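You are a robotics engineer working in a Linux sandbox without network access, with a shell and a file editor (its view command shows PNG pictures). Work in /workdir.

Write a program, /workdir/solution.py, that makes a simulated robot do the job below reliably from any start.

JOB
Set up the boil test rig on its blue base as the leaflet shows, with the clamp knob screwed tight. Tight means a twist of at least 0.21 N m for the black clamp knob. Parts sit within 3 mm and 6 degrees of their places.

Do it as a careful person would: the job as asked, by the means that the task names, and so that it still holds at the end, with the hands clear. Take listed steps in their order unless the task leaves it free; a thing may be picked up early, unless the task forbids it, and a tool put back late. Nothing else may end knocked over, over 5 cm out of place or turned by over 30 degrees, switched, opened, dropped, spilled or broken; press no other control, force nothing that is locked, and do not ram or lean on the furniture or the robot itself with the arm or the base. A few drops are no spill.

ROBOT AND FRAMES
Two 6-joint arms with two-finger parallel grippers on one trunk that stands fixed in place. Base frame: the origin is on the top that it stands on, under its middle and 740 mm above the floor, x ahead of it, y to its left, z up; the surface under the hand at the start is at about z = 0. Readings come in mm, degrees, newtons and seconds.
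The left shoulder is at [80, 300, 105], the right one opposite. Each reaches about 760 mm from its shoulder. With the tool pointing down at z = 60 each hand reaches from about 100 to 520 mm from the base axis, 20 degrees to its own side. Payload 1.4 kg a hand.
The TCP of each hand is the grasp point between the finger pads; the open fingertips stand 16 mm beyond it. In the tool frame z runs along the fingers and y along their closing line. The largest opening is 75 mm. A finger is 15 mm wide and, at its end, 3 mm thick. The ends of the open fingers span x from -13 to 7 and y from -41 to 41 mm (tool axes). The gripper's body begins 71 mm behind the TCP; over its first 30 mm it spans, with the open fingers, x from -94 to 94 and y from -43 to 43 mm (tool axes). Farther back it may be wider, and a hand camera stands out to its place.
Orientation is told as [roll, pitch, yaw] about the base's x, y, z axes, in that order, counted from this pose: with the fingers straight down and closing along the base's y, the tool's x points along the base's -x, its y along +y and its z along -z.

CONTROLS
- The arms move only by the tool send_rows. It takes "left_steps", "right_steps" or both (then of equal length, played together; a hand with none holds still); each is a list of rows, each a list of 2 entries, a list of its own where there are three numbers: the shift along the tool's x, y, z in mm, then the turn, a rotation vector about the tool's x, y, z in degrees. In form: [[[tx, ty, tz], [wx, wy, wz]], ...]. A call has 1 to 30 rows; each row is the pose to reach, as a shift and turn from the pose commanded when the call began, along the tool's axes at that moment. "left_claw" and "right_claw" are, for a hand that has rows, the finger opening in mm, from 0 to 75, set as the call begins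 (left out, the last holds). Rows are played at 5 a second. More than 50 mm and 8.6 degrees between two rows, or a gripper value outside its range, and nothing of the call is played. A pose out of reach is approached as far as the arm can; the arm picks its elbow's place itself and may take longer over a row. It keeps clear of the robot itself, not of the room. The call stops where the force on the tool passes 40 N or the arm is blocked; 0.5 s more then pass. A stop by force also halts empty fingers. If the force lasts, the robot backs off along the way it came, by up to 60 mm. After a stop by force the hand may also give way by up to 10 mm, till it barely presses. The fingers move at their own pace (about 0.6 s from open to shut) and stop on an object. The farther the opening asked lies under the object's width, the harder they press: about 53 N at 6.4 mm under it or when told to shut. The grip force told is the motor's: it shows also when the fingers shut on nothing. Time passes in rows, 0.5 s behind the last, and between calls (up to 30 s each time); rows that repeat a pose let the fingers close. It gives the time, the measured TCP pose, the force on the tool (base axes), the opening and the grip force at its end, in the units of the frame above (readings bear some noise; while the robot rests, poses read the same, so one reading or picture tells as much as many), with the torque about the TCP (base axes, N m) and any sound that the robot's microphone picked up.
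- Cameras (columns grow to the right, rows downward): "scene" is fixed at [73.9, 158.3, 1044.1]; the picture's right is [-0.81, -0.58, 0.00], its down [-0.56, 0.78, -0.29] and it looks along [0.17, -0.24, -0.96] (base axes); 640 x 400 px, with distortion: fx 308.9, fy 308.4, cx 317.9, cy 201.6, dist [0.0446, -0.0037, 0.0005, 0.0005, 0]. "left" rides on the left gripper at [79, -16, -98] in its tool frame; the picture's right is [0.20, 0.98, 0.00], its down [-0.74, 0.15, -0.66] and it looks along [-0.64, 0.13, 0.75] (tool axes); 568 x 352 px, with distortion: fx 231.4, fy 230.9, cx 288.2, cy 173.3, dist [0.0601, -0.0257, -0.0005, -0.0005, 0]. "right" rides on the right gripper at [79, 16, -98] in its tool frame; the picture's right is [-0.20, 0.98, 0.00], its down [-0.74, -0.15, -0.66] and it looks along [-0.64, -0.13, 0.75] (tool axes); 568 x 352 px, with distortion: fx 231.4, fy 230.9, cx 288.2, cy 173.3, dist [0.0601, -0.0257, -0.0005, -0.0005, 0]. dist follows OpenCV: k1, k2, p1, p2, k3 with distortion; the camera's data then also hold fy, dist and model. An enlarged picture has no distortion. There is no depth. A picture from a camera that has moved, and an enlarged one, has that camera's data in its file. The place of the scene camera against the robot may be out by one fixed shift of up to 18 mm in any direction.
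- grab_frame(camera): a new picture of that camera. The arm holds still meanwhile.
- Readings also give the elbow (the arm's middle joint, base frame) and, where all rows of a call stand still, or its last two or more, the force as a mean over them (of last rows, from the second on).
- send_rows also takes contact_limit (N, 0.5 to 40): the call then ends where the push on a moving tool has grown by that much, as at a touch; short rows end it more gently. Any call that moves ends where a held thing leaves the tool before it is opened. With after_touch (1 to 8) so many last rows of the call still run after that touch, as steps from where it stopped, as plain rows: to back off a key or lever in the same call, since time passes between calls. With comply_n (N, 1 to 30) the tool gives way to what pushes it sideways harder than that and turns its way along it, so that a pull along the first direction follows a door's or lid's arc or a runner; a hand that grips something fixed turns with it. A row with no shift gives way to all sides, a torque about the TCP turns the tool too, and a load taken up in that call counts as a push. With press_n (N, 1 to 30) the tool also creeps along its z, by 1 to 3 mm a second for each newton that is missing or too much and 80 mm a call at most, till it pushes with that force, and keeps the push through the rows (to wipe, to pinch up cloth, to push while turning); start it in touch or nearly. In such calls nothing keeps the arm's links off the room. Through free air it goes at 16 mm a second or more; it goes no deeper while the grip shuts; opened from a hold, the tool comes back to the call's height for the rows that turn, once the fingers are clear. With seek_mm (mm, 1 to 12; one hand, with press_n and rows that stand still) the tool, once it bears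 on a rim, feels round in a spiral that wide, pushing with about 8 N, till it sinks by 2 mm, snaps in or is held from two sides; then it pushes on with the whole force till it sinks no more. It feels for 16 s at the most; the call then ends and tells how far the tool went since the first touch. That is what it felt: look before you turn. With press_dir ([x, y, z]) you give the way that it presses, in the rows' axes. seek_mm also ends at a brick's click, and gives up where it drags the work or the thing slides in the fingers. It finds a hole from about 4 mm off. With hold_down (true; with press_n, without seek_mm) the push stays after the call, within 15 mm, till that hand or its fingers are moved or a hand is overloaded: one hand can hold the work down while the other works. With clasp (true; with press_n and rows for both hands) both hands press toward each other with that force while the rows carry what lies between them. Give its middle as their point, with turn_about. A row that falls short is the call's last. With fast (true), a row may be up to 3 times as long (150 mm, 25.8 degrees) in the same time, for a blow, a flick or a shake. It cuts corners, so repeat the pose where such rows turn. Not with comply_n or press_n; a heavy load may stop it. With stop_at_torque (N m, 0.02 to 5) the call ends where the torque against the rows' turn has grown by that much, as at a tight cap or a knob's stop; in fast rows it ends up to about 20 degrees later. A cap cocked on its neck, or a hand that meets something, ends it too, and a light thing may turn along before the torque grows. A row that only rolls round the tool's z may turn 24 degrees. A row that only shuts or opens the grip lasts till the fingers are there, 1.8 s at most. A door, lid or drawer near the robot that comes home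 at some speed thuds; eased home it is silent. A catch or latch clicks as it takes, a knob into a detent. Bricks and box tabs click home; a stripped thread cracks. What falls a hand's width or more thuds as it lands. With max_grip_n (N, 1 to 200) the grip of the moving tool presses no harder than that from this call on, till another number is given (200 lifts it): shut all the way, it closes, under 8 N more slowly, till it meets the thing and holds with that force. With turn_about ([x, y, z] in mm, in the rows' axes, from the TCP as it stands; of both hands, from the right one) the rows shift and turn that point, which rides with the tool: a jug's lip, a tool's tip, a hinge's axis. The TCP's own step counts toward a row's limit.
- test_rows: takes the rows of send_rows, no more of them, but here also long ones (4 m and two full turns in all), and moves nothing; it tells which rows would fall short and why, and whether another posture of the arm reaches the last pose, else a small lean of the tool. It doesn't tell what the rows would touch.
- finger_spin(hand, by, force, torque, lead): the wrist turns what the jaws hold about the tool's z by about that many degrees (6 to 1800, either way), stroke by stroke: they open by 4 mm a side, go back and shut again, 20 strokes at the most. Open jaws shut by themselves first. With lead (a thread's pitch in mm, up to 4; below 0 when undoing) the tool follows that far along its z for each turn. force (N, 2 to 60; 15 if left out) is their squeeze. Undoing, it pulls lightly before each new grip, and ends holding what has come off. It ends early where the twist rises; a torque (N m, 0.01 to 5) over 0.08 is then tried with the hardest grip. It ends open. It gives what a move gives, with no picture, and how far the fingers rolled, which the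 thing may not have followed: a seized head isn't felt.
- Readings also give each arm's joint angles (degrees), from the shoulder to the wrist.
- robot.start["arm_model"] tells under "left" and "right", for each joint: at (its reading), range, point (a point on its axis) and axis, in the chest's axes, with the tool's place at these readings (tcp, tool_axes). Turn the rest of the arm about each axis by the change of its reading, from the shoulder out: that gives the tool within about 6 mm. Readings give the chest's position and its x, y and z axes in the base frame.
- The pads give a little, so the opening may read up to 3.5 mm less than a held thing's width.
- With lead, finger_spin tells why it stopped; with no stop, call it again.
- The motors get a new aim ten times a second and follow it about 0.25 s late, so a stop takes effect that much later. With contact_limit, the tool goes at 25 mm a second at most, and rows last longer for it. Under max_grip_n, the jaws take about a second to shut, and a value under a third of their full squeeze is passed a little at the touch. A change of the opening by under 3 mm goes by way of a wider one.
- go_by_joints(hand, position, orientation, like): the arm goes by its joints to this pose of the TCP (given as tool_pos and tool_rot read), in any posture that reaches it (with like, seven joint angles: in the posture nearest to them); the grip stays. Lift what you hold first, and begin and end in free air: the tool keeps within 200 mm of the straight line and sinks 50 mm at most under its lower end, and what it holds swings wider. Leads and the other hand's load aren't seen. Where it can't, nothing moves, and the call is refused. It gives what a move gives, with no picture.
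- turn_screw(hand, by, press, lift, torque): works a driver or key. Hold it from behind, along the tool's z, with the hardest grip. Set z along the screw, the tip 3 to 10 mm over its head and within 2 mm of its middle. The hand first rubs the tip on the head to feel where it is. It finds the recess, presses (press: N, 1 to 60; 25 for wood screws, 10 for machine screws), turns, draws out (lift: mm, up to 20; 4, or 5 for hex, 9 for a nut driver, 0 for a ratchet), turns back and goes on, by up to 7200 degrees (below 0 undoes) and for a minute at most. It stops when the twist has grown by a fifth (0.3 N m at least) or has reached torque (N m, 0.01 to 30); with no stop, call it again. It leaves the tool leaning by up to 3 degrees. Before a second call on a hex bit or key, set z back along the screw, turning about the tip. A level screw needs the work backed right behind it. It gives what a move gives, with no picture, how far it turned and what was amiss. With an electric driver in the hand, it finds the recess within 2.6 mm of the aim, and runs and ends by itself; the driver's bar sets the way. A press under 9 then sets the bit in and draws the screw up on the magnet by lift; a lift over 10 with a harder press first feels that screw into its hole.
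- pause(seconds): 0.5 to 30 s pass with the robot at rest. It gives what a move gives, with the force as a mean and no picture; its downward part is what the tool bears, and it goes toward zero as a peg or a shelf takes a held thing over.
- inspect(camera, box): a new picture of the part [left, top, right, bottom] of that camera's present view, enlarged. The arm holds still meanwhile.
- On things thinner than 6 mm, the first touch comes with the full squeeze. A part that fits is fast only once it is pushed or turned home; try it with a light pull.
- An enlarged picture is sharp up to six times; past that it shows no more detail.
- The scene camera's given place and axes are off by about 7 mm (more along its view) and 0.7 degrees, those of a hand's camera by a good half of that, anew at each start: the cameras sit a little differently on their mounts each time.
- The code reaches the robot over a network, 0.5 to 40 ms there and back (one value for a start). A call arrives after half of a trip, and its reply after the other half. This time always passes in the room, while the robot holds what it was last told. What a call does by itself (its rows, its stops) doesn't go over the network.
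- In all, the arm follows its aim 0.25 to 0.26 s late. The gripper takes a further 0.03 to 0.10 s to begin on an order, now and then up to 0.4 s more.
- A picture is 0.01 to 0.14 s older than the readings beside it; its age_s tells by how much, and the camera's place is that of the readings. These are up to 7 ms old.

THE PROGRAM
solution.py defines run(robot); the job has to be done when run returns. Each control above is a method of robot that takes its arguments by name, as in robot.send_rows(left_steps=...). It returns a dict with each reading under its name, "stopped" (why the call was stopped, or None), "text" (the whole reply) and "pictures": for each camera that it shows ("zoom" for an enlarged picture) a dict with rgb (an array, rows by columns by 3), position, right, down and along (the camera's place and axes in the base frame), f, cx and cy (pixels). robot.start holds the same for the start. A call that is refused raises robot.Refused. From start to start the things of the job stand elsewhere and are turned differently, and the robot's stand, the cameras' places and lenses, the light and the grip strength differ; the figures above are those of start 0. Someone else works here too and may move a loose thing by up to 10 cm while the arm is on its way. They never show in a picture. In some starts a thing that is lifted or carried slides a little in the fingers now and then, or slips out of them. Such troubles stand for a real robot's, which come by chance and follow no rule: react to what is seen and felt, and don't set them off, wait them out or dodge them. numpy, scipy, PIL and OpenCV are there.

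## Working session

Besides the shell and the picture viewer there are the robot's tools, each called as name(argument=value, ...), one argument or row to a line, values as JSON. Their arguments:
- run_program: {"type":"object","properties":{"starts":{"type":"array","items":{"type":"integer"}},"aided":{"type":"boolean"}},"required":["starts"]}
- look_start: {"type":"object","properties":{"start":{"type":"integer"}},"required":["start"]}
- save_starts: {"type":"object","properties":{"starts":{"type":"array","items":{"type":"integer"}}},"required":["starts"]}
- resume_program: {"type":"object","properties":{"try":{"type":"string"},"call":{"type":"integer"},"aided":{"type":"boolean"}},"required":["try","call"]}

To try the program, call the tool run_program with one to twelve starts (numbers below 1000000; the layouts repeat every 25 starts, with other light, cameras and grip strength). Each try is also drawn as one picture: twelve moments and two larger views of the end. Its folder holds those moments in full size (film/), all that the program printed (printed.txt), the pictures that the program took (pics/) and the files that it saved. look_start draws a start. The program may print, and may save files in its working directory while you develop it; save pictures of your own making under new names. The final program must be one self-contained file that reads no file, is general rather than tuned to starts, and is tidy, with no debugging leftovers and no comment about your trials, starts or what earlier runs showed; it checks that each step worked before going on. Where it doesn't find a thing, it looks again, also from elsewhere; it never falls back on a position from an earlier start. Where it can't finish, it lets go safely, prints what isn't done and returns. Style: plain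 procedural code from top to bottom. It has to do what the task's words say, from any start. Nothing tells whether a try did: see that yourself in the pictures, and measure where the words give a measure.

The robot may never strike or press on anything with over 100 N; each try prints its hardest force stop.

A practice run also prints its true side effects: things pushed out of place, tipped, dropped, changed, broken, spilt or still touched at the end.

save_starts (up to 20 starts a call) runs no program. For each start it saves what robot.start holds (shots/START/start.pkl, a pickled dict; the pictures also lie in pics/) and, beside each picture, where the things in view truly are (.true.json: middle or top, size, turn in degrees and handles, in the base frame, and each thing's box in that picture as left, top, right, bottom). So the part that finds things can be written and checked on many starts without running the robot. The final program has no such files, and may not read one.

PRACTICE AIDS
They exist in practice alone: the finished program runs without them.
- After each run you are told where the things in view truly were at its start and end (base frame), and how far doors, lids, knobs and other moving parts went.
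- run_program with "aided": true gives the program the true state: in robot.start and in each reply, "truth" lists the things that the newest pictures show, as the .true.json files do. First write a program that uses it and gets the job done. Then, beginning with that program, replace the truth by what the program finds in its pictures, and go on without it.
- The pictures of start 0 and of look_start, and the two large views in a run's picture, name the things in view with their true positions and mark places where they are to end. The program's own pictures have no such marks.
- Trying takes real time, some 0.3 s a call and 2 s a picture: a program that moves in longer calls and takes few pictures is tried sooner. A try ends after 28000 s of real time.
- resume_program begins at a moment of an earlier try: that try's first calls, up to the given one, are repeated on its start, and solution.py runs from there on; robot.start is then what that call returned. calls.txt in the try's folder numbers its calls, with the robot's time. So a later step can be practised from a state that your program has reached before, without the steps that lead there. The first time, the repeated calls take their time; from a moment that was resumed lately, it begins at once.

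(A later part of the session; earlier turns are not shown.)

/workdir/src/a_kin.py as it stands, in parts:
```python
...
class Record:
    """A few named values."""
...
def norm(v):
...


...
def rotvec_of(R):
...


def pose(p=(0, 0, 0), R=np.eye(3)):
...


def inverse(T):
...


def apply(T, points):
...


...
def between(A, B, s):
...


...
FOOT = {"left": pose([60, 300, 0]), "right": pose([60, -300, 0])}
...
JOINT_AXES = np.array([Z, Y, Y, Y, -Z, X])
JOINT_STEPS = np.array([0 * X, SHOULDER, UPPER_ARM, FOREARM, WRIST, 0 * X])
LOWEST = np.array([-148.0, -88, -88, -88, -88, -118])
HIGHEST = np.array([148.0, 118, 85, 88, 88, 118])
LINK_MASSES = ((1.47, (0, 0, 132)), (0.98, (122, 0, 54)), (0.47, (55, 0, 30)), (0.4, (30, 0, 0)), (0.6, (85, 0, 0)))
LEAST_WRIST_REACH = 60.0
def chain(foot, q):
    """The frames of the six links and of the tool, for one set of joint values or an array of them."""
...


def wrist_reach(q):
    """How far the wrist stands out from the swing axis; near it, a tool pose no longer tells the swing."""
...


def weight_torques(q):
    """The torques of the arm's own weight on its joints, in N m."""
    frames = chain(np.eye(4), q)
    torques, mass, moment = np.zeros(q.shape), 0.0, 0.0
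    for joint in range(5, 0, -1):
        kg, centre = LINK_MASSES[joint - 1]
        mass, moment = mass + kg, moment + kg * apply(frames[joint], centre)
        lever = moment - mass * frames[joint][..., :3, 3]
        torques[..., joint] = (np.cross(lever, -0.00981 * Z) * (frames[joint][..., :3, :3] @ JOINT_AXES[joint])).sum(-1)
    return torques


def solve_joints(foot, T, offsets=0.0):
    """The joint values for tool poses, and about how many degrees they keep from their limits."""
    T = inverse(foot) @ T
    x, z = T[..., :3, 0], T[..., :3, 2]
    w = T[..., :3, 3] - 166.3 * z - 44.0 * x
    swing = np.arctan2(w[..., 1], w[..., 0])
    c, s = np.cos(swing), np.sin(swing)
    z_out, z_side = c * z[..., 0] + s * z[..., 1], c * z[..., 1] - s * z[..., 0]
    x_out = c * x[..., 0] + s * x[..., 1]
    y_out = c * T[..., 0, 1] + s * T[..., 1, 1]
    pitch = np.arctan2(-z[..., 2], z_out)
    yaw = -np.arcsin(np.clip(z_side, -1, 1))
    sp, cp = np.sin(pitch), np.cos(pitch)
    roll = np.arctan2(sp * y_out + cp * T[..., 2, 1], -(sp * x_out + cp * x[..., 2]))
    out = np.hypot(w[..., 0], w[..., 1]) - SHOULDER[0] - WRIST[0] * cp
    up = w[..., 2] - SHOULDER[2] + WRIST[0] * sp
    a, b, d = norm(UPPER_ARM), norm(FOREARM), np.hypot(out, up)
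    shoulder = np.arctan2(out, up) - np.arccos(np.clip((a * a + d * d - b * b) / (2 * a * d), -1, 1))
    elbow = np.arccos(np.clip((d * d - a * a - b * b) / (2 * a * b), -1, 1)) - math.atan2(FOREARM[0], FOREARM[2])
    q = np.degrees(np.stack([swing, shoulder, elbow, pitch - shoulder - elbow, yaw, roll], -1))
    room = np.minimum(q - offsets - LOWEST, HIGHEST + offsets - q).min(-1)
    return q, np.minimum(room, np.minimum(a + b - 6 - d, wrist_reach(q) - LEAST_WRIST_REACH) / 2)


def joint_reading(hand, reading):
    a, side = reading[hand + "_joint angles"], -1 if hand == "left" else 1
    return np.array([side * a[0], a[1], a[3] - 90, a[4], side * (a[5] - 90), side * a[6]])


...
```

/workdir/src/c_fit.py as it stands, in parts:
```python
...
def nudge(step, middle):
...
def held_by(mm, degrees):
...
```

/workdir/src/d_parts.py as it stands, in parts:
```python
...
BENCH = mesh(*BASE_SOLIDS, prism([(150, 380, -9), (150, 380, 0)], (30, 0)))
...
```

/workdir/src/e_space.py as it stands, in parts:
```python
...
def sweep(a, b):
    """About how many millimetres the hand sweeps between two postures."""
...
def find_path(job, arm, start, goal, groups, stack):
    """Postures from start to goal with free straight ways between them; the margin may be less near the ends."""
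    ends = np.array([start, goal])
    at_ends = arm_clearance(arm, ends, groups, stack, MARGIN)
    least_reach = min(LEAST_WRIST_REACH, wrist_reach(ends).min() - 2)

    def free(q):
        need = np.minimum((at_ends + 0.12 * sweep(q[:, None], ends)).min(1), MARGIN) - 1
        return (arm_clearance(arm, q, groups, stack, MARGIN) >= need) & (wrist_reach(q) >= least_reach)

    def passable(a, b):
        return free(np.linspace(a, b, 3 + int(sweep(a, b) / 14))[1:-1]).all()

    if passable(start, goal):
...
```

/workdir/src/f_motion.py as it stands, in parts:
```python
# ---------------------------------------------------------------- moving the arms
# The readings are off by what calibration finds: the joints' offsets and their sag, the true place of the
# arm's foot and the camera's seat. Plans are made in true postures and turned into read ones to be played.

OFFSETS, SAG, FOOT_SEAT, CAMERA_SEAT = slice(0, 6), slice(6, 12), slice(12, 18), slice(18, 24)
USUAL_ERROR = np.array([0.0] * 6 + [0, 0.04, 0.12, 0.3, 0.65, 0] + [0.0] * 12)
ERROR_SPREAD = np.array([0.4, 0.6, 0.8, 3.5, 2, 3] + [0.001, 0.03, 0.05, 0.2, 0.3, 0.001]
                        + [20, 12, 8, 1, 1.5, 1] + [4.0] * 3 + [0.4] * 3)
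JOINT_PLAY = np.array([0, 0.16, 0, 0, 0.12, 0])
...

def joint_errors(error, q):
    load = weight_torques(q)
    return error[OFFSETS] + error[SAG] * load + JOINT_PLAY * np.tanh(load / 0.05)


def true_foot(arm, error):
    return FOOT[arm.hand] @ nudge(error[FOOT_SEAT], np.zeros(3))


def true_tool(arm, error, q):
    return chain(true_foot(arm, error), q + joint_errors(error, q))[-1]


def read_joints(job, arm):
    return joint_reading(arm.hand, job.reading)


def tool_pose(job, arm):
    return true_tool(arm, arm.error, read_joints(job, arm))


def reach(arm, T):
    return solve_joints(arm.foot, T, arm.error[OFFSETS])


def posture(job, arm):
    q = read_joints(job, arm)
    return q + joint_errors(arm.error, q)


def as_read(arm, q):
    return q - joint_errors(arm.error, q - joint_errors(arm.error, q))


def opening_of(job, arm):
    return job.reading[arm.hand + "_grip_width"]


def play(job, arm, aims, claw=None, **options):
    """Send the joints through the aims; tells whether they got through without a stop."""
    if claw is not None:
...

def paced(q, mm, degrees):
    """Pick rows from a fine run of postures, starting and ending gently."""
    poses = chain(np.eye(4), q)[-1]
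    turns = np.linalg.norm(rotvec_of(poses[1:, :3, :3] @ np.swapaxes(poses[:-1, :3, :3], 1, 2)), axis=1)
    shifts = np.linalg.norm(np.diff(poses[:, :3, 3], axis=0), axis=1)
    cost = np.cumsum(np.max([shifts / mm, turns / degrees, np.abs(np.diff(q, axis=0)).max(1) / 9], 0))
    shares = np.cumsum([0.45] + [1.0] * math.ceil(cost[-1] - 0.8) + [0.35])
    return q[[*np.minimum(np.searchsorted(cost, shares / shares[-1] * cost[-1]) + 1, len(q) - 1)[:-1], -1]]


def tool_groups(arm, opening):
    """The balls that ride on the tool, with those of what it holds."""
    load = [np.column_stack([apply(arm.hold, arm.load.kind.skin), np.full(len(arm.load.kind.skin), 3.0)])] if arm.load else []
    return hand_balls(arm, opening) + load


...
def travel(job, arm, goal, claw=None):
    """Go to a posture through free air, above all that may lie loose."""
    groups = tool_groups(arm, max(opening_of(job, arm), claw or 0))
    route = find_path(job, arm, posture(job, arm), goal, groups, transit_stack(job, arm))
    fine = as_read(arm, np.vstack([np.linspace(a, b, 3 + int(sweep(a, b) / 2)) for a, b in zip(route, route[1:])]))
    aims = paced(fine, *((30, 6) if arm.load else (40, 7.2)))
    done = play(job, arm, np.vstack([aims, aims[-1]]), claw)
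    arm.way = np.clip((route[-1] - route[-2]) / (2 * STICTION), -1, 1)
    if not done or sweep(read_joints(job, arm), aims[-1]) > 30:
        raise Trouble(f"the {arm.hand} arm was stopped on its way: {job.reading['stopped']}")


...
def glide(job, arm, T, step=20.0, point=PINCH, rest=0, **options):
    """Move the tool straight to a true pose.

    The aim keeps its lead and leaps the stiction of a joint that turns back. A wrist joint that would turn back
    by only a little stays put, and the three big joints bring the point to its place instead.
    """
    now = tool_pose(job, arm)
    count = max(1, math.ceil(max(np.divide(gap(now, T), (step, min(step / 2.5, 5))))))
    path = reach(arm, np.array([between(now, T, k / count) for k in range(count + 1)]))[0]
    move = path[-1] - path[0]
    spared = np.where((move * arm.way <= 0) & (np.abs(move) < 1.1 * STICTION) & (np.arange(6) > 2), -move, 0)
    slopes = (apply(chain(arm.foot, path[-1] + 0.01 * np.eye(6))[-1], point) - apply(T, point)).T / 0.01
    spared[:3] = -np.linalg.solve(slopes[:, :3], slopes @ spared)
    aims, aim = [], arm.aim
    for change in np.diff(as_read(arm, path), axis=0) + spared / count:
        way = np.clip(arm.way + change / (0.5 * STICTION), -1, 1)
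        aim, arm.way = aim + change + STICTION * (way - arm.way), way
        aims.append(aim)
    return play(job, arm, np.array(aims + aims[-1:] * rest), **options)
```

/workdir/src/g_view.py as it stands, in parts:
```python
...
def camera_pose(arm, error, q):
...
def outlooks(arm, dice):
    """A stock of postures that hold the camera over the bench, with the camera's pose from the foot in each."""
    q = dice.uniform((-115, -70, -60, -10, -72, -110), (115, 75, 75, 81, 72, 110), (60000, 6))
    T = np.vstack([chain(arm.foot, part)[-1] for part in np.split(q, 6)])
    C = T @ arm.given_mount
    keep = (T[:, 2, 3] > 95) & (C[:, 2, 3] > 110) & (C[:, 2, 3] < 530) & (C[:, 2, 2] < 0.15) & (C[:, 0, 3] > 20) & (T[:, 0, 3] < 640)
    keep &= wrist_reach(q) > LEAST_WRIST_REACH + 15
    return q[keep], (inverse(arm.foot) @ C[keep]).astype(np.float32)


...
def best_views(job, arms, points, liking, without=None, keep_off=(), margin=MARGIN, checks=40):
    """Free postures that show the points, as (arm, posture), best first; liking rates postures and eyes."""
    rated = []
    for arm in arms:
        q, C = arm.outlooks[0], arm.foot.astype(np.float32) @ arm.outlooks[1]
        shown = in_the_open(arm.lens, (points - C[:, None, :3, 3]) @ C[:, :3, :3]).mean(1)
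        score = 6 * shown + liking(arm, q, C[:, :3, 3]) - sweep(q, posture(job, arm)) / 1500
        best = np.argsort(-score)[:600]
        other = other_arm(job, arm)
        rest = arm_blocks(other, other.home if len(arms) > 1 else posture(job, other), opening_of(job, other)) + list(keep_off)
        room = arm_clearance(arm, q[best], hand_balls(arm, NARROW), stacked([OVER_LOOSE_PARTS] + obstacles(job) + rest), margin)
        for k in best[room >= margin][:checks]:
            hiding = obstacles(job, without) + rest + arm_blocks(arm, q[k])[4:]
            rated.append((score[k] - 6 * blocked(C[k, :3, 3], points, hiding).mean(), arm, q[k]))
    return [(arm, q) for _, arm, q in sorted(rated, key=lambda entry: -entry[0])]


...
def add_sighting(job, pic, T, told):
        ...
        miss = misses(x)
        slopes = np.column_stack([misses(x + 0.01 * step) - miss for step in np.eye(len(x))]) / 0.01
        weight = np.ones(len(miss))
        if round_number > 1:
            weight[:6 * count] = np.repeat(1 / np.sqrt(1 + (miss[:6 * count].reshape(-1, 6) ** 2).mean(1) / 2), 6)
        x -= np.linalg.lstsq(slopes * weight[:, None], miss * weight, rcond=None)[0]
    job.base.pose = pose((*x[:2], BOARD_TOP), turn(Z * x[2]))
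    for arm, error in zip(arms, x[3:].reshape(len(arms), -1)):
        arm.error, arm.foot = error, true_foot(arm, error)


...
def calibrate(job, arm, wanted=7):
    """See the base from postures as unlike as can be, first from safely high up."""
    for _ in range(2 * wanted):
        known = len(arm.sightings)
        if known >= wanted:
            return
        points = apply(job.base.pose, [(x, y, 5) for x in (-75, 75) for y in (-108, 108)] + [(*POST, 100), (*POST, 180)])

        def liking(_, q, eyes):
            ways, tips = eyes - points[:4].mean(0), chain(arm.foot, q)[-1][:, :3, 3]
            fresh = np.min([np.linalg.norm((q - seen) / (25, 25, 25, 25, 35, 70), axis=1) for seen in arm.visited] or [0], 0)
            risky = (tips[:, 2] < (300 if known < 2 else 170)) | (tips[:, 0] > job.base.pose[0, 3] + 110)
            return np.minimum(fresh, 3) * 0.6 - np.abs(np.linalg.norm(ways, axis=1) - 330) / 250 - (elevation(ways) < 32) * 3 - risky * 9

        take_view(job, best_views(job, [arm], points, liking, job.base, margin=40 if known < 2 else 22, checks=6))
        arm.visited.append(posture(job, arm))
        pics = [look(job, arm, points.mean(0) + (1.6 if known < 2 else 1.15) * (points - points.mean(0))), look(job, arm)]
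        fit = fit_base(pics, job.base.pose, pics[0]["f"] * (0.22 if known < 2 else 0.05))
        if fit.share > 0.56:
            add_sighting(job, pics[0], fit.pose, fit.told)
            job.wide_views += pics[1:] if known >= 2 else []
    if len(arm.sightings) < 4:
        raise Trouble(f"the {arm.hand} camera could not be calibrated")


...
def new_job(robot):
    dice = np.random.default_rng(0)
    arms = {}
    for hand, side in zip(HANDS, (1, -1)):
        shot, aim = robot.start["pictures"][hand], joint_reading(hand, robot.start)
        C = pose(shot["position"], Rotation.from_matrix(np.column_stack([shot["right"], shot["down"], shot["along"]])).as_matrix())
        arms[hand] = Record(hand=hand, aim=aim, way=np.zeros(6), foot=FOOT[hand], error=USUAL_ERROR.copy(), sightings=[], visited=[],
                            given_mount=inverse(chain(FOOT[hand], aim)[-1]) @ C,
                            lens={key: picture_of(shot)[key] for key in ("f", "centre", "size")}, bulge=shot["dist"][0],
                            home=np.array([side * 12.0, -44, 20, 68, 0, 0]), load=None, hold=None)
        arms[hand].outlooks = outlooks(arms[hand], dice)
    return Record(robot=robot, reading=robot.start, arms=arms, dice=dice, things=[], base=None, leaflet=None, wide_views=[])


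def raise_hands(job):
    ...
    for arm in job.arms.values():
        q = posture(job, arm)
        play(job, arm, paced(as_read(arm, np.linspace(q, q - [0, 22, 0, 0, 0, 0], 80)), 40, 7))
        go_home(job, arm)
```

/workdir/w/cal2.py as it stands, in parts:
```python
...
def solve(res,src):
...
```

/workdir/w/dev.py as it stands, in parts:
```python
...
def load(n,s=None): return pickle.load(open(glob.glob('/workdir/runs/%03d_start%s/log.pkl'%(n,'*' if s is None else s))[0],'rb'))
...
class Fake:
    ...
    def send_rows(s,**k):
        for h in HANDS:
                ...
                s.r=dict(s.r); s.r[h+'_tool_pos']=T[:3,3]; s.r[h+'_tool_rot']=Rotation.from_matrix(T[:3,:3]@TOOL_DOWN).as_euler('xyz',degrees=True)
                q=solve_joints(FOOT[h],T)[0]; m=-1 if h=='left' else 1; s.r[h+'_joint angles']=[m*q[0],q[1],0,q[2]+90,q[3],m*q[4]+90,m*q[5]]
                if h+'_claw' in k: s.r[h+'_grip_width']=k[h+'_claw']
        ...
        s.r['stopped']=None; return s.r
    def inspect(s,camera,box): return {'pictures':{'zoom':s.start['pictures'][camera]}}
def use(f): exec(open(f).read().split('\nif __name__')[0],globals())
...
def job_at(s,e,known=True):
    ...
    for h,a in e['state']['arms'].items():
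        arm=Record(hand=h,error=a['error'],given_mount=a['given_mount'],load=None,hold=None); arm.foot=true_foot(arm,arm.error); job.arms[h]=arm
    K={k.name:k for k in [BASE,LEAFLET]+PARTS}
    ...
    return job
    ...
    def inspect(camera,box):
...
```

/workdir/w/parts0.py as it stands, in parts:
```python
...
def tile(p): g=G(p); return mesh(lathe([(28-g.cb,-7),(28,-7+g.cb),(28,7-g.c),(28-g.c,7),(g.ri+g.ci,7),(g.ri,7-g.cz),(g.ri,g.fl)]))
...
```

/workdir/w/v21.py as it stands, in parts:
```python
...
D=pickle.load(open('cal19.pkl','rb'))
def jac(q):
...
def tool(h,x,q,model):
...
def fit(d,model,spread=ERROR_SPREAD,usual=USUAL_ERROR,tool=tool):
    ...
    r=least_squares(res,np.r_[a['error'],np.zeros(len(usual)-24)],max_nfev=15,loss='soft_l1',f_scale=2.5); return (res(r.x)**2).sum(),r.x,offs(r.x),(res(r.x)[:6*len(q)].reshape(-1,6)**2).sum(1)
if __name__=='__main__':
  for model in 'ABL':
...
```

```bash
cd /workdir/w && cat > v24.py <<'EOF'
exec(open('dev.py').read()); use('v21.py')
for s,k in ((0,1),(14,2)):
    L=load(20,s); d=D[k]; h=d[1]; a=d[2]; B=d[4]; c,x,o,e=fit(d,'A')
    M=a['given_mount']@nudge(x[18:24],np.zeros(3))
    for e in L:
        if e['tag']=='s':
            T=B@inverse(e['seen'])@inverse(M); Tm=tool(h,x,e['q'],'A')
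            print(e['i'],e['what'],e['time'],e['q'].round(1),round(e['share'],2),'dp',(T[:3,3]-Tm[:3,3]).round(1),'dr',rotvec_of(T[:3,:3]@Tm[:3,:3].T).round(1))
EOF
OMP_NUM_THREADS=1 python v24.py
```

```text
0 arrive 81.9 [70.5  0.8  7.2 54.3 46.1 89.7] 0.83 dp [-1.7  2.1  4.1] dr [-0.1  0.7  0.1]
0 pause 83.0 [70.6  0.8  7.2 54.3 46.2 89.9] 0.83 dp [-1.   1.6  4.2] dr [-0.1  0.6 -0. ]
0 pause 85.6 [70.6  0.8  7.1 54.3 46.2 89.9] 0.83 dp [-1.   1.5  3.7] dr [-0.2  0.7 -0. ]
0 pause 92.2 [70.6  0.8  7.1 54.3 46.2 89.9] 0.83 dp [-1.   1.7  3.7] dr [-0.2  0.6 -0.1]
0 still 93.4 [70.6  0.8  7.1 54.3 46.2 89.9] 0.83 dp [-1.   1.7  3.8] dr [-0.2  0.6 -0.1]
0 move 94.2 [70.6  0.7  6.1 56.3 46.3 89.8] 0.82 dp [-0.8  1.8  3.5] dr [-0.1  0.6 -0.1]
0 move 95.0 [70.7  0.7  7.4 55.8 46.2 90. ] 0.82 dp [-0.2  1.3  3.9] dr [-0.3  0.4 -0.1]
1 arrive 98.0 [ 61.7 -45.4  24.5  78.5  14.   19.2] 0.78 dp [ 6.3 -3.5  1.5] dr [ 1.1  0.4 -2.6]
1 pause 99.2 [ 62.  -45.4  24.5  78.5  14.   19.4] 0.77 dp [-1.   0.8  1.4] dr [ 1.5  0.8 -0.2]
1 pause 101.8 [ 62.  -45.4  24.6  78.5  14.   19.4] 0.77 dp [-0.8  0.8  1.7] dr [ 1.6  0.8 -0.2]
1 pause 108.3 [ 62.  -45.5  24.6  78.6  14.   19.5] 0.77 dp [-0.9  1.2  1.7] dr [ 1.5  0.8 -0.1]
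1 still 109.6 [ 62.  -45.5  24.6  78.6  14.   19.5] 0.77 dp [-0.9  1.3  1.6] dr [ 1.4  0.8 -0.1]
1 move 110.4 [ 62.4 -44.6  22.8  79.4  14.   19.7] 0.76 dp [-1.3  0.9  1.2] dr [ 1.5  0.9 -0.2]
1 move 111.2 [ 62.2 -45.7  24.4  78.8  13.7  20.2] 0.77 dp [-0.2 -0.1  1.6] dr [1.1 0.4 0.1]
2 arrive 113.0 [ 61.6 -26.1  13.4  81.4   1.8  16.7] 0.78 dp [-7.5  2.6  2.7] dr [0.2 0.5 2. ]
2 pause 114.1 [ 61.3 -26.1  13.3  81.4   1.4  15.9] 0.79 dp [0.5 0.1 2.2] dr [-0.   0.6 -0.2]
2 pause 116.7 [ 61.3 -26.1  13.3  81.4   1.4  15.9] 0.79 dp [0.6 0.1 2.2] dr [ 0.1  0.5 -0.2]
2 pause 123.3 [ 61.3 -26.1  13.2  81.4   1.4  15.9] 0.79 dp [0.5 0.2 2.3] dr [ 0.   0.6 -0.2]
2 still 124.5 [ 61.3 -26.1  13.2  81.4   1.3  15.9] 0.79 dp [0.8 0.1 2.3] dr [-0.   0.5 -0.2]
2 move 125.3 [ 61.1 -25.6  11.7  81.5   1.3  15.7] 0.79 dp [0.1 1.  2.4] dr [ 0.2  0.7 -0.2]
2 move 126.1 [ 61.5 -25.7  12.7  81.    1.2  15.9] 0.8 dp [1.5 0.2 2.9] dr [ 0.   0.5 -0.3]
3 arrive 129.5 [ 23.6 -31.8  -6.2  80.7  26.  -80.8] 0.76 dp [-0.5  1.  -3. ] dr [0.7 0.2 0.1]
3 pause 130.6 [ 23.6 -31.8  -6.2  80.7  26.1 -80.9] 0.76 dp [-0.8  1.  -3.4] dr [0.8 0.1 0.1]
3 pause 133.2 [ 23.6 -31.8  -6.2  80.7  26.1 -80.9] 0.76 dp [-0.9  1.  -3.1] dr [0.7 0.1 0.1]
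3 pause 139.8 [ 23.6 -31.8  -6.3  80.7  26.1 -80.9] 0.77 dp [-0.9  0.7 -3.6] dr [0.7 0.2 0.1]
3 still 141.0 [ 23.6 -31.8  -6.3  80.7  26.1 -80.9] 0.76 dp [-0.8  0.7 -3.4] dr [0.7 0.2 0.1]
3 move 142.1 [ 22.9 -30.6  -8.4  82.1  26.3 -81.6] 0.76 dp [-1.   0.8 -2.2] dr [ 0.7 -0.  -0. ]
3 move 142.9 [ 22.5 -31.7  -6.4  81.5  25.9 -81.8] 0.77 dp [-1.1  0.1 -2.1] dr [ 0.3  0.1 -0.1]
4 arrive 146.1 [ 95.3 -42.9  49.7  65.7  63.2 -88. ] 0.77 dp [0.3 5.5 9.9] dr [-5.5 -3.6  4.5]
4 pause 147.2 [ 95.3 -42.6  49.7  66.5  63.3 -88. ] 0.79 dp [0.3 2.6 7.4] dr [-3.5 -3.2  2.1]
4 pause 149.8 [ 95.3 -42.6  49.7  66.5  63.3 -87.3] 0.78 dp [1.  0.1 6.6] dr [ 0.  -2.   0.4]
4 pause 156.4 [ 95.3 -42.6  49.8  66.5  63.3 -87.3] 0.78 dp [0.8 0.2 6.7] dr [ 0.1 -2.1  0.4]
4 still 157.6 [ 95.3 -42.6  49.8  66.5  63.3 -87.3] 0.78 dp [0.8 0.2 6.8] dr [ 0.1 -2.1  0.4]
4 move 158.4 [ 95.3 -42.   48.2  68.6  63.7 -87.2] 0.79 dp [0.1 0.6 6.3] dr [-0.  -2.1  0.6]
4 move 159.4 [ 95.3 -42.5  49.6  66.9  63.5 -87.1] 0.78 dp [0.5 0.6 6.9] dr [ 0.1 -2.2  0.6]
5 arrive 167.3 [ 14.2  16.6  -7.9  66.2 -53.1  47. ] 0.77 dp [ 4.2 -3.2  1.6] dr [-0.  -0.3  0.2]
5 pause 168.4 [ 14.2  16.6  -7.9  66.2 -53.2  47. ] 0.78 dp [ 4.3 -3.1  1.7] dr [-0.1 -0.2  0.2]
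5 pause 171.0 [ 14.2  16.7  -8.   66.2 -53.2  47. ] 0.77 dp [ 4.  -3.3  1.9] dr [-0.  -0.3  0.1]
5 pause 177.6 [ 14.2  16.7  -8.   66.2 -53.2  47. ] 0.77 dp [ 4.2 -3.2  2.1] dr [ 0.  -0.3  0.2]
5 still 178.8 [ 14.2  16.7  -8.   66.2 -53.2  47. ] 0.77 dp [ 4.2 -3.2  2.1] dr [-0.  -0.3  0.1]
5 move 179.7 [ 14.2  17.2 -10.3  68.  -53.2  47. ] 0.77 dp [ 4.  -3.2  2. ] dr [ 0.  -0.4  0.2]
5 move 180.5 [ 14.1  17.1  -8.7  67.3 -53.3  47. ] 0.78 dp [ 3.8 -2.7  1.9] dr [-0.1 -0.2  0.2]
0 arrive 78.6 [-26.6 -68.2  68.9   1.2  38.8 107.4] 0.84 dp [2.5 4.2 0.2] dr [-0.7  0.9  0.3]
0 pause 79.7 [-26.2 -68.1  69.    0.6  39.2 107.5] 0.83 dp [1.6 3.4 0.7] dr [-0.6  0.7  0.1]
0 pause 82.3 [-26.2 -68.1  69.1   0.6  39.2 107.5] 0.84 dp [1.5 3.3 1.3] dr [-0.7  0.6  0.1]
0 pause 88.9 [-26.2 -68.1  69.1   0.6  39.2 107.5] 0.84 dp [1.5 3.3 0.8] dr [-0.7  0.6  0.1]
0 still 90.2 [-26.2 -68.1  69.1   0.5  39.2 107.5] 0.84 dp [1.4 3.4 0.4] dr [-0.6  0.7  0.1]
0 move 91.1 [-26.1 -67.3  67.5   1.3  39.4 107.7] 0.84 dp [0.9 3.6 1.5] dr [-0.6  0.3  0.2]
0 move 91.9 [-26.2 -68.1  69.    1.   39.5 107.9] 0.84 dp [1.6 3.5 0.8] dr [-0.7  0.7  0.2]
1 arrive 94.5 [ 26.1 -53.9  34.4  34.8  71.8 108.1] 0.86 dp [-2.7  6.3  4.4] dr [-0.1 -1.3  0.4]
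1 pause 95.6 [ 25.8 -53.9  34.4  34.8  71.5 107.3] 0.86 dp [-0.1 -4.   0.6] dr [ 0.3 -0.   0.1]
1 pause 98.2 [ 25.8 -53.9  34.3  34.8  71.4 107.3] 0.86 dp [ 0.1 -3.9  0.3] dr [0.3 0.  0.1]
1 pause 104.7 [ 25.8 -53.9  34.3  34.7  71.4 107.3] 0.86 dp [-0.1 -4.1  0.4] dr [0.3 0.  0.1]
1 still 106.0 [ 25.8 -53.9  34.3  34.7  71.4 107.3] 0.86 dp [-0.1 -4.   0.6] dr [0.3 0.  0.1]
1 move 106.8 [ 26.2 -53.1  32.6  35.1  71.5 107.7] 0.85 dp [-0.6 -5.5  1.1] dr [ 0.1 -0.1 -0.1]
1 move 107.6 [ 26.4 -54.   33.7  34.9  71.6 107.4] 0.86 dp [ 0.1 -5.2  0.7] dr [ 0.2  0.1 -0.2]
2 arrive 110.2 [-21.9 -31.2  12.4  42.9  16.8  70.8] 0.83 dp [-1.4 -5.3  2. ] dr [ 0.1 -0.2 -0.9]
2 pause 111.3 [-21.7 -31.   12.1  43.4  17.   70.7] 0.82 dp [ 0.6 -0.6  2.4] dr [ 0.  -0.2 -0. ]
2 pause 113.9 [-21.7 -31.   12.1  43.4  17.   70.7] 0.82 dp [ 0.6 -0.6  2.7] dr [ 0.  -0.2 -0. ]
2 pause 120.5 [-21.7 -31.   12.   43.4  17.   70.7] 0.83 dp [ 0.5 -0.6  2.3] dr [ 0.  -0.1 -0. ]
2 still 121.7 [-21.7 -31.   12.   43.4  17.   70.7] 0.83 dp [ 0.6 -0.6  2.4] dr [ 0.  -0.1 -0. ]
2 move 122.5 [-21.7 -30.5  10.4  44.3  17.   70.7] 0.83 dp [ 0.6 -0.5  1.9] dr [ 0.  -0.1 -0. ]
2 move 123.3 [-22.  -31.1  11.9  44.   16.9  70.5] 0.83 dp [1.2 0.4 1.4] dr [0.  0.1 0.2]
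3 arrive 126.6 [-102.7  -18.5    1.5   71.4  -17.3   -3.9] 0.84 dp [-1.6  2.2 -1.7] dr [ 0.3  0.1 -0. ]
3 pause 127.7 [-102.7  -18.3    1.3   71.5  -17.4   -4. ] 0.84 dp [-1.6  2.7 -1.6] dr [0.3 0.1 0. ]
3 pause 130.2 [-102.7  -18.3    1.3   71.5  -17.4   -4. ] 0.84 dp [-1.5  2.6 -1.4] dr [0.3 0.1 0. ]
3 pause 136.8 [-102.7  -18.3    1.2   71.5  -17.4   -4. ] 0.84 dp [-1.6  2.7 -1.6] dr [0.4 0.1 0.1]
3 still 138.0 [-102.7  -18.3    1.2   71.5  -17.4   -4. ] 0.84 dp [-1.5  2.7 -1.5] dr [0.4 0.1 0.1]
3 move 138.9 [-102.9  -17.5   -0.7   72.7  -17.6   -4.3] 0.85 dp [-1.5  2.9 -1.4] dr [0.3 0.1 0. ]
3 move 139.8 [-102.8  -18.     0.8   71.9  -17.7   -4.2] 0.85 dp [-2.4  3.2 -1.7] dr [ 0.6  0.2 -0. ]
4 arrive 144.4 [-54.1  17.6 -32.2  48.2  19.4 -91.3] 0.82 dp [-3.9 -0.3 -1.4] dr [ 0.2 -0.2 -0. ]
4 pause 145.5 [-54.1  17.6 -32.2  48.1  19.5 -91.4] 0.82 dp [-3.6 -0.6 -1.2] dr [ 0.2 -0.1  0. ]
4 pause 148.1 [-54.1  17.6 -32.2  48.1  19.5 -91.4] 0.82 dp [-3.6 -0.6 -1.1] dr [ 0.2 -0.1  0. ]
4 pause 154.7 [-54.1  17.6 -32.2  48.   19.6 -91.4] 0.82 dp [-3.3 -0.4 -1.3] dr [ 0.2 -0.1  0.1]
4 still 155.9 [-54.1  17.6 -32.2  48.   19.6 -91.4] 0.82 dp [-3.3 -0.4 -1.3] dr [ 0.2 -0.1  0.1]
4 move 156.7 [-54.2  18.4 -35.1  49.9  19.6 -91.5] 0.82 dp [-2.7 -0.2 -0.5] dr [ 0.1 -0.4  0.1]
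4 move 157.5 [-54.2  17.8 -32.5  49.1  19.5 -91.5] 0.82 dp [-2.9 -0.2 -2.1] dr [ 0.2 -0.1  0. ]
```

```bash
cd /workdir/w && cat > v25.py <<'EOF'
exec(open('dev.py').read()); use('v21.py')
DD=[]
for k,d in enumerate(D):
    s,h,a,(q,seen,w),B,R=d; x=a['error']
    corr=solve_joints(FOOT[h],tool(h,x,q,'A'))[0]-q
    ch=np.r_[0,np.abs(np.diff(corr,axis=0)).max(1)]; ok=ch<7
    q,seen,w=q[ok],seen[ok],w[ok]
    if k in(1,2):
        L=[e for e in load(20,s) if e['tag']=='s' and e['what']=='still']
        q=np.vstack([q,[e['q'] for e in L]]); seen=np.vstack([seen,[e['seen'] for e in L]])
        w=np.vstack([w,[np.linalg.cholesky(np.linalg.inv(np.linalg.inv(e['told'] + held_by(20, 5)) + np.diag([0.5] * 3 + [0.12] * 3) ** 2)).T for e in L]])
    DD.append((s,h,a,(q,seen,w),B,R))
pickle.dump(DD,open('cal20.pkl','wb'))
for model in 'ABL':
    print(model)
    for d in DD:
        c,x,o,e=fit(d,model); print(d[0],d[1],round(c),x[[0,1,2,3,4,5,12,13,14,15,16,17]].round(1),e.round().astype(int))
EOF
OMP_NUM_THREADS=1 python v25.py
```

```text
A
0 left 212 [-0.   0.1 -1.   0.7 -1.3  1.7  2.3 -3.2 -1.5  0.  -0.7 -0.2] [ 3 12 15  4  6  2  6 26  6  7  2  5  6  5  9  8 23 15 30  6  4  6]
0 right 1553 [ -0.1   0.6  -0.9  -6.4  -2.1   4.3 -28.2  -3.2   0.7   0.1  -1.3  -0.8] [  80   24    4   14    4   39  198   22    6 1122   24]
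14 left 528 [ 0.2 -0.2 -0.1  7.5  1.7 -0.5 30.7  1.3 -3.6  0.3 -0.1  1.1] [ 9 12 47 23 10  8  7 20 48 16 62 94 69 20  7 43 21]
14 right 247 [-0.  -0.1  0.1 -0.5 -0.8  2.9 -1.3 -3.3 -1.2 -0.1 -1.  -0.3] [14  9  6  7  9 18 35  3  8 10 12 18 22  6  7  6  6  6  6  6  5  5]
16 left 267 [-0.   0.1  0.2  3.7  0.9  0.5 17.1  3.5 -1.1 -0.1 -0.7 -0.2] [10  8  6  3 25  7  3  8 37 17  3  5 20 32 20  7  4  3 19  5  7  6]
16 right 165 [ 0.   0.3  0.5  4.8  0.5 -1.9 25.3  1.8 -3.4 -0.2 -1.4  0.1] [ 3  7  6 17 16  7  4  3 13  9 30  6  6  7  3  7  3  7]
B
0 left 210 [-0.   0.  -1.   0.7 -1.3  1.6  2.3 -3.3 -1.6  0.  -0.7 -0.2] [ 3 12 14  4  7  2  6 26  7  8  2  5  6  5  7 10 22 17 28  7  4  5]
0 right 1829 [  0.   -0.   -0.9  -6.1  -0.8   4.3 -20.7  -2.5  -2.1   0.   -0.9   0.2] [  36   84    3   15   16   96  225   92    1 1156   52]
14 left 490 [ 0.1  0.4 -0.4  7.3  1.1 -0.6 35.5  1.9 -4.6  0.  -1.   0.7] [  9  27  19  14   2   8   8  13  19  35   4  63  61 146  25   8   8]
14 right 248 [-0.  -0.1  0.3 -0.6 -0.8  2.9 -1.2 -3.3 -0.8 -0.1 -0.9 -0.3] [17  7  5  7  7 18 34  4  7  8 11 22 22  7  7  7  6  6  6  6  6  5]
16 left 214 [-0.   0.1  0.3  3.7  0.7  0.5 18.1  4.1 -0.6 -0.  -0.9 -0.3] [ 9  5  1  1 13  5  3  2 25 11  5  6 26 14 29  4  4  3 18  3  5 10]
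16 right 146 [ 0.   0.3  0.8  4.8  0.8 -2.1 27.4  3.3 -2.8  0.1 -1.7  0.1] [ 3  4  4  6  8  5  4  4 19  9 19  5 10  7  8  6  2 10]
L
0 left 241 [-0.1 -0.  -0.8  0.7 -1.2  1.5 -1.  -4.1  0.2  0.1 -0.8 -0.1] [ 3  9 10  2  5  2 11 31 12  9  9  5  5  7  9 25 20 14 31  9  4  6]
0 right 210 [ -1.   -0.   -1.1  -5.5  -2.1   4.1 -29.5   0.5   2.2  -0.4  -1.2   0.1] [16 22 12 13 18  2 20 33  9 37  4]
14 left 196 [ 0.9  0.1 -0.4  7.8  1.3 -0.8 31.7 -1.1 -4.5  0.4 -0.9  0. ] [ 6  2 27 20  4 10  4 14 17  5  8  7  4 12 28  4  6]
14 right 298 [-0.6 -0.1  0.5 -0.3 -1.   3.  -6.  -2.6  1.  -0.2 -0.8  0.3] [39 11  9  8  7 17 35  4  6 14  9 18 20  7  7  7  7  6  6  6  6  6]
16 left 256 [-0.2  0.2  0.   4.   0.9  0.3 14.7  3.5 -0.3  0.2 -0.8 -0.1] [ 6  4  5  2 33 13  2  3 37  5 12  7  9 19 24  6  5  5 16  9  9  7]
16 right 293 [-0.2  0.4 -0.1  5.6  0.3 -1.8 19.5  5.4 -1.3 -0.4 -1.5  0.1] [ 9  6 11 33 11  8  3  3  4  9 34 11 16 10 31 48 15 15]
```

```bash
cd /workdir/w && cat > v26.py <<'EOF'
exec(open('dev.py').read()); use('v21.py')
DD=pickle.load(open('cal20.pkl','rb'))
def tool2(h,x,q,model):
    at,about,lam=model
    e=joint_errors(x,q); qt=q+e
    for it in range(3 if at=='true' else 1):
        qq={'read':q,'off':q+e,'true':qt}[at]
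        J=jac(qq); p=chain(np.eye(4),qq)[-1][:,:3,3]
        c=np.tile(x[12:18],(len(q),1))
        if about=='foot': c[:,:3]+=np.cross(np.radians(x[15:18]),p)
        if about=='none': c[:,3:]=0
        if lam:
            W=np.diag([1e-3]*3+[math.pi/180*lam[1]]*3); Jw=W@J*180/math.pi
            d=np.degrees(np.linalg.solve(np.swapaxes(Jw,1,2)@Jw+lam[0]**2*np.eye(6),np.swapaxes(Jw,1,2)@(W@c[...,None])))[...,0]
        else: d=np.linalg.solve(J,c[...,None])[...,0]
        qt=q+e+d
    return chain(FOOT[h],qt)[-1]
if __name__=='__main__':
  for model in [(a,b,None) for a in('read','off','true') for b in ('foot','tcp','none')]:
    R=[fit(d,model,tool=tool2) for d in DD]; print(model,[round(r[0]) for r in R],round(sum(r[0] for r in R)))
EOF
time OMP_NUM_THREADS=1 python v26.py
```

```text
('read', 'foot', None) [212, 81, 145, 236, 196, 123] 992
('read', 'tcp', None) [243, 193, 202, 299, 253, 289] 1477
('read', 'none', None) [443, 369, 360, 444, 424, 871] 2911
('off', 'foot', None) [212, 777, 737, 237, 322, 225] 2510
('off', 'tcp', None) [238, 894, 653, 303, 409, 417] 2915
('off', 'none', None) [451, 961, 835, 457, 479, 839] 4022
('true', 'foot', None) [214, 2899, 720, 271, 252, 188] 4545
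('true', 'tcp', None) [242, 2877, 706, 341, 298, 310] 4775
('true', 'none', None) [473, 2861, 730, 516, 435, 799] 5813
real	0m37.186s
user	0m37.135s
sys	0m0.032s
```

```bash
cd /workdir
python - <<'EOF'
import re
def sub(f,a,b,n=1):
    s=open(f).read(); assert a in s,(f,a); open(f,'w').write(s.replace(a,b) if n==0 else s.replace(a,b,n))
A='src/a_kin.py'
sub(A,'LOWEST = np.array([-148.0, -88, -88, -88, -88, -118])','LOWEST = np.array([-148.0, -88, -60, -88, -82, -118])')
sub(A,'HIGHEST = np.array([148.0, 118, 85, 88, 88, 118])','HIGHEST = np.array([148.0, 118, 85, 88, 82, 118])')
s=open(A).read()
i,j=s.index('def weight_torques'),s.index('def solve_joints')
s=s[:i]+'''def joint_room(q):
    """About how many degrees a posture keeps from the joints' limits and from the swing axis."""
    return np.minimum(np.minimum(q - LOWEST, HIGHEST - q).min(-1), (wrist_reach(q) - LEAST_WRIST_REACH) / 3)


def joint_screws(frames):
    """For each joint a column: how one degree of it shifts and turns the hand's space at the foot."""
    links = np.stack(frames[:6], -3)
    axes = (links[..., :3, :3] @ JOINT_AXES[..., None])[..., 0]
    return np.swapaxes(np.concatenate([np.radians(np.cross(links[..., :3, 3], axes)), axes], -1), -1, -2)


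def weight_torques(frames, screws):
    """The torques of the arm's own weight on its joints, in N m."""
    torques, mass, moment = np.zeros(screws.shape[:-1]), 0.0, 0.0
    for joint in range(5, 0, -1):
        kg, centre = LINK_MASSES[joint - 1]
        mass, moment = mass + kg, moment + kg * apply(frames[joint], centre)
        rise = mass * np.degrees(screws[..., 2, joint]) + np.cross(screws[..., 3:, joint], moment)[..., 2]
        torques[..., joint] = -0.00981 * rise
    return torques


'''+s[j:]
s=s.replace('''def solve_joints(foot, T, offsets=0.0):
    """The joint values for tool poses, and about how many degrees they keep from their limits."""''','''def solve_joints(foot, T):
    """The joint values for tool poses; a pose out of reach gets an elbow beyond its limit."""''')
i,j=s.index('    q = np.degrees(np.stack([swing'),s.index('def joint_reading')
s=s[:i]+'    return np.degrees(np.stack([swing, shoulder, elbow, pitch - shoulder - elbow, yaw, roll], -1))\n\n\n'+s[j:]
open(A,'w').write(s)

F='src/f_motion.py'
s=open(F).read()
i,j=s.index('def joint_errors'),s.index('def opening_of')
s=s[:i]+'''def joint_errors(error, q):
    frames = chain(np.eye(4), q)
    screws = joint_screws(frames)
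    load = weight_torques(frames, screws)
    return error[OFFSETS] + error[SAG] * load + JOINT_PLAY * np.tanh(load / 0.05) + np.linalg.inv(screws) @ error[FOOT_SEAT]


def true_tool(arm, error, q):
    return chain(arm.foot, q + joint_errors(error, q))[-1]


def read_joints(job, arm):
    return joint_reading(arm.hand, job.reading)


def tool_pose(job, arm):
    return true_tool(arm, arm.error, read_joints(job, arm))


def posture(job, arm):
    q = read_joints(job, arm)
    return q + joint_errors(arm.error, q)


def as_read(arm, q, rounds=4):
    """The readings at which the arm truly has these postures."""
    goal = chain(arm.foot, q)[-1]
    read = solve_joints(arm.foot @ nudge(arm.error[FOOT_SEAT], np.zeros(3)), goal) - arm.error[OFFSETS]
    for _ in range(rounds):
        read[..., 2] = np.maximum(read[..., 2], LOWEST[2] - 4)
        read = solve_joints(arm.foot, goal @ inverse(true_tool(arm, arm.error, read)) @ chain(arm.foot, read)[-1])
    return read


def room_of(arm, q):
    """The joint room of postures, in truth and as the robot reads them."""
    return np.minimum(joint_room(q), joint_room(as_read(arm, q, 0)))


'''+s[j:]
s=s.replace('''# The readings are off by what calibration finds: the joints' offsets and their sag, the true place of the
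# arm's foot and the camera's seat. Plans are made in true postures and turned into read ones to be played.''','''# The readings are off by what calibration finds: the joints' offsets and their sag, a shift and tilt of the whole
# arm, and the camera's seat. Plans are made in true postures and turned into read ones to be played.''')
i,j=s.index('def paced'),s.index('def tool_groups')
s=s[:i]+'''def paced(arm, postures, mm, degrees):
    """Pick aims from a fine run of postures, starting and ending gently, and slowly where the readings' error changes fast."""
    q = as_read(arm, postures)
    poses = chain(np.eye(4), q)[-1]
    turns = np.linalg.norm(rotvec_of(poses[1:, :3, :3] @ np.swapaxes(poses[:-1, :3, :3], 1, 2)), axis=1)
    shifts = np.linalg.norm(np.diff(poses[:, :3, 3], axis=0), axis=1)
    joints, errors = (np.abs(np.diff(values, axis=0)).max(1) for values in (q, postures - q))
    cost = np.cumsum(np.max([shifts / mm, turns / degrees, joints / 9, np.minimum(errors, 1) / 0.6], 0))
    shares = np.cumsum([0.45] + [1.0] * math.ceil(cost[-1] - 0.8) + [0.35])
    return q[[*np.minimum(np.searchsorted(cost, shares / shares[-1] * cost[-1]) + 1, len(q) - 1)[:-1], -1]]


'''+s[j:]
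s=s.replace('''    fine = as_read(arm, np.vstack([np.linspace(a, b, 3 + int(sweep(a, b) / 2)) for a, b in zip(route, route[1:])]))
    aims = paced(fine, *((30, 6) if arm.load else (40, 7.2)))''','''    fine = np.vstack([np.linspace(a, b, 3 + int(sweep(a, b) / 2)) for a, b in zip(route, route[1:])])
    aims = paced(arm, fine, *((30, 6) if arm.load else (40, 7.2)))''')
s=s.replace("path = reach(arm, np.array([between(now, T, k / count) for k in range(count + 1)]))[0]","path = solve_joints(arm.foot, np.array([between(now, T, k / count) for k in range(count + 1)]))")
open(F,'w').write(s)
E='src/e_space.py'
sub(E,'    least_reach = min(LEAST_WRIST_REACH, wrist_reach(ends).min() - 2)\n','    least_room = min(2, room_of(arm, ends).min() - 1)\n')
sub(E,'(wrist_reach(q) >= least_reach)','(room_of(arm, q) >= least_room)')
G='src/g_view.py'
sub(G,'''    """A stock of postures that hold the camera over the bench, with the camera's pose from the foot in each."""
    q = dice.uniform((-115, -70, -60, -10, -72, -110), (115, 75, 75, 81, 72, 110), (60000, 6))''','''    """A stock of postures that hold the camera over the bench, with the camera's pose in each."""
    q = dice.uniform((-115, -60, -42, -10, -62, -105), (115, 75, 75, 80, 62, 105), (60000, 6))''')
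sub(G,'''    keep &= wrist_reach(q) > LEAST_WRIST_REACH + 15
    return q[keep], (inverse(arm.foot) @ C[keep]).astype(np.float32)''','''    keep &= wrist_reach(q) > LEAST_WRIST_REACH + 45
    return q[keep], C[keep].astype(np.float32)''')
sub(G,"q, C = arm.outlooks[0], arm.foot.astype(np.float32) @ arm.outlooks[1]","q, C = arm.outlooks")
sub(G,"for k in best[room >= margin][:checks]:","for k in best[(room >= margin) & (room_of(arm, q[best]) > 3)][:checks]:")
sub(G,"arm.error, arm.foot = error, true_foot(arm, error)","arm.error = error")
sub(G,"risky = (tips[:, 2] < (300 if known < 2 else 170)) | (tips[:, 0] > job.base.pose[0, 3] + 110)","risky = (tips[:, 2] < (300 if known < 2 else 170)) | (tips[:, 0] > job.base.pose[0, 3] + 110) | (wrist_reach(q) < 160)")
sub(G,"        arm.visited.append(posture(job, arm))\n","        arm.visited.append(posture(job, arm))\n        job.reading = job.robot.pause(seconds=2.0 if known < 3 else 0.5)\n")
sub(G,"home=np.array([side * 12.0, -44, 20, 68, 0, 0])","home=np.array([side * 5.0, -36, 12, 66, 0, 0])")
sub(G,"play(job, arm, paced(as_read(arm, np.linspace(q, q - [0, 22, 0, 0, 0, 0], 80)), 40, 7))","play(job, arm, paced(arm, np.linspace(q, q - [0, 22, 0, 0, 0, 0], 80), 40, 7))")
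sub('w/dev.py',"arm.foot=true_foot(arm,arm.error)","arm.foot=FOOT[h]")
sub('w/dev.py',"q=solve_joints(FOOT[h],T)[0];","q=solve_joints(FOOT[h],T);")
sub('w/dev.py',"    def inspect(s,camera,box): return","    def pause(s,seconds): s.r['time']+=seconds; return s.r\n    def inspect(s,camera,box): return")
EOF
cd w && cat > v27.py <<'EOF'
exec(open('dev.py').read())
from scipy.optimize import least_squares
DD=pickle.load(open('cal20.pkl','rb'))
def fit(d,idx=slice(None),spread=ERROR_SPREAD,usual=USUAL_ERROR):
    s,h,a,(q,seen,w),B=d[:5]; m=BENCH['middle']; arm=Record(foot=FOOT[h],given_mount=a['given_mount'])
    def offs(x):
        off=inverse(camera_pose(arm,x,q)@seen)@B
        return np.hstack([apply(off,m)-m,rotvec_of(off[:,:3,:3])])
    def res(x): return np.r_[(w@offs(x)[...,None])[idx].ravel(),(x-usual)/spread]
    r=least_squares(res,a['error'],max_nfev=15,loss='soft_l1',f_scale=2.5); return (res(r.x)**2).sum(),r.x,offs(r.x)
if __name__=='__main__':
  XS=[]
  for d in DD:
    c,x,o=fit(d); print(d[0],d[1],round(c),x.round(2),np.sqrt((o**2).mean(0))); XS.append(x)
    arm=Record(foot=FOOT[d[1]],error=x); q=np.random.default_rng(0).uniform(LOWEST,HIGHEST,(20000,6)); r=room_of(arm,q); q=q[r>3]
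    t=time.time(); rd=as_read(arm,q); t=time.time()-t
    e=np.linalg.norm(true_tool(arm,x,rd)[:,:3,3]-chain(arm.foot,q)[-1][:,:3,3],axis=1); print('   as_read',len(q),round(t,2),np.percentile(e,[50,90,99,100]),np.percentile(joint_room(rd),[0.1,1]),wrist_reach(np.array([5.0, -36, 12, 66, 0, 0])))
  pickle.dump(XS,open('errs.pkl','wb'))
EOF
OMP_NUM_THREADS=1 python v27.py
```

```text
0 left 212 [-0.03  0.03 -0.98  0.74 -1.31  1.64 -0.    0.05  0.08  0.2   0.42 -0.    2.31 -3.11 -1.71  0.06 -0.7  -0.21 -1.26  0.9   2.69  0.05 -0.22 -0.12] [1.12 0.74 0.75 0.11 0.07 0.14]
   as_read 11412 0.19 [0.   0.   0.   0.32] [2.65 3.19] 119.23184901800347
0 right 81 [ -0.11  -0.01  -0.38  -6.57  -1.97   4.13  -0.     0.05   0.1    0.31   0.65  -0.   -23.79  -3.36   1.74  -0.48  -1.45  -0.72   1.86   1.02   0.5   -0.65  -0.07  -0.03] [0.81 0.55 0.68 0.14 0.15 0.22]Traceback (most recent call last):
  File "/workdir/w/v27.py", line 17, in <module>
    e=np.linalg.norm(true_tool(arm,x,rd)[:,:3,3]-chain(arm.foot,q)[-1][:,:3,3],axis=1); print('   as_read',len(q),round(t,2),np.percentile(e,[50,90,99,100]),np.percentile(joint_room(rd),[0.1,1]),wrist_reach(np.array([5.0, -36, 12, 66, 0, 0])))
                     ~~~~~~~~~^^^^^^^^^^
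  File "/workdir/src/f_motion.py", line 25, in true_tool
    return chain(arm.foot, q + joint_errors(error, q))[-1]
                               ~~~~~~~~~~~~^^^^^^^^^^
  File "/workdir/src/f_motion.py", line 21, in joint_errors
    return error[OFFSETS] + error[SAG] * load + JOINT_PLAY * np.tanh(load / 0.05) + np.linalg.inv(screws) @ error[FOOT_SEAT]
                                                                                    ~~~~~~~~~~~~~^^^^^^^^
    ainv = _umath_linalg.inv(a, signature=signature)
    raise LinAlgError("Singular matrix")
numpy.linalg.LinAlgError: Singular matrix
```

```bash
cd /workdir && python - <<'EOF'
F='src/f_motion.py'
s=open(F).read()
s=s.replace('''        read[..., 2] = np.maximum(read[..., 2], LOWEST[2] - 4)
        read = solve_joints(arm.foot, goal @ inverse(true_tool(arm, arm.error, read)) @ chain(arm.foot, read)[-1])
    return read''','''        read = np.clip(read, LOWEST - 4, HIGHEST + 4)
        read = solve_joints(arm.foot, goal @ inverse(true_tool(arm, arm.error, read)) @ chain(arm.foot, read)[-1])
    return np.clip(read, LOWEST - 4, HIGHEST + 4)''')
open(F,'w').write(s)
EOF
cd w; OMP_NUM_THREADS=1 python v27.py
```

```text
0 left 212 [-0.03  0.03 -0.98  0.74 -1.31  1.64 -0.    0.05  0.08  0.2   0.42 -0.    2.31 -3.11 -1.71  0.06 -0.7  -0.21 -1.26  0.9   2.69  0.05 -0.22 -0.12] [1.12 0.74 0.75 0.11 0.07 0.14]
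   as_read 11412 0.2 [  0.     0.     0.   286.78] [2.68 3.19] 119.23184901800347
0 right 81 [ -0.11  -0.01  -0.38  -6.57  -1.97   4.13  -0.     0.05   0.1    0.31   0.65  -0.   -23.79  -3.36   1.74  -0.48  -1.45  -0.72   1.86   1.02   0.5   -0.65  -0.07  -0.03] [0.81 0.55 0.68 0.14 0.15 0.22]
   as_read 10110 0.17 [  0.     0.01  90.12 512.85] [-4. -4.] 119.23184901800347
14 left 145 [ 0.1   0.08 -0.28  7.92  1.08 -0.64  0.    0.02  0.14  0.25  0.32 -0.   35.56  0.71 -4.54  0.39 -0.74  0.66  0.86 -0.24  7.25  0.11  0.11  0.05] [0.8  0.77 0.71 0.09 0.14 0.13]
   as_read 9554 0.17 [  0.     0.01  61.64 114.64] [-4. -4.] 119.23184901800347
14 right 236 [-0.04 -0.15  0.21 -0.51 -0.81  2.87 -0.    0.06 -0.07  0.51  0.55 -0.   -1.64 -3.6  -1.01 -0.13 -0.92 -0.24  4.64 -1.71  0.8  -0.21  0.19  0.1 ] [0.7  0.7  0.6  0.16 0.25 0.14]
   as_read 11311 0.2 [  0.     0.     0.   471.45] [2.56 3.18] 119.23184901800347
16 left 196 [-0.04  0.12  0.24  3.78  0.77  0.52  0.    0.04  0.01  0.38  0.29  0.   17.87  3.85 -1.01  0.02 -0.81 -0.24  5.07 -3.16 -0.41  0.23  0.33  0.16] [0.66 0.69 1.12 0.13 0.16 0.15]
   as_read 10663 0.18 [  0.     0.     0.02 104.2 ] [-4.    3.05] 119.23184901800347
16 right 123 [ 0.01  0.4   0.61  4.99  0.71 -2.05  0.    0.02  0.03  0.32  0.39  0.   26.39  3.79 -3.79 -0.09 -1.52  0.05 -2.63 -0.67 -3.16 -0.11  0.2   0.19] [0.67 0.68 0.74 0.12 0.1  0.14]
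   as_read 10180 0.18 [  0.     0.     0.26 104.52] [-4.    1.86] 119.23184901800347
```

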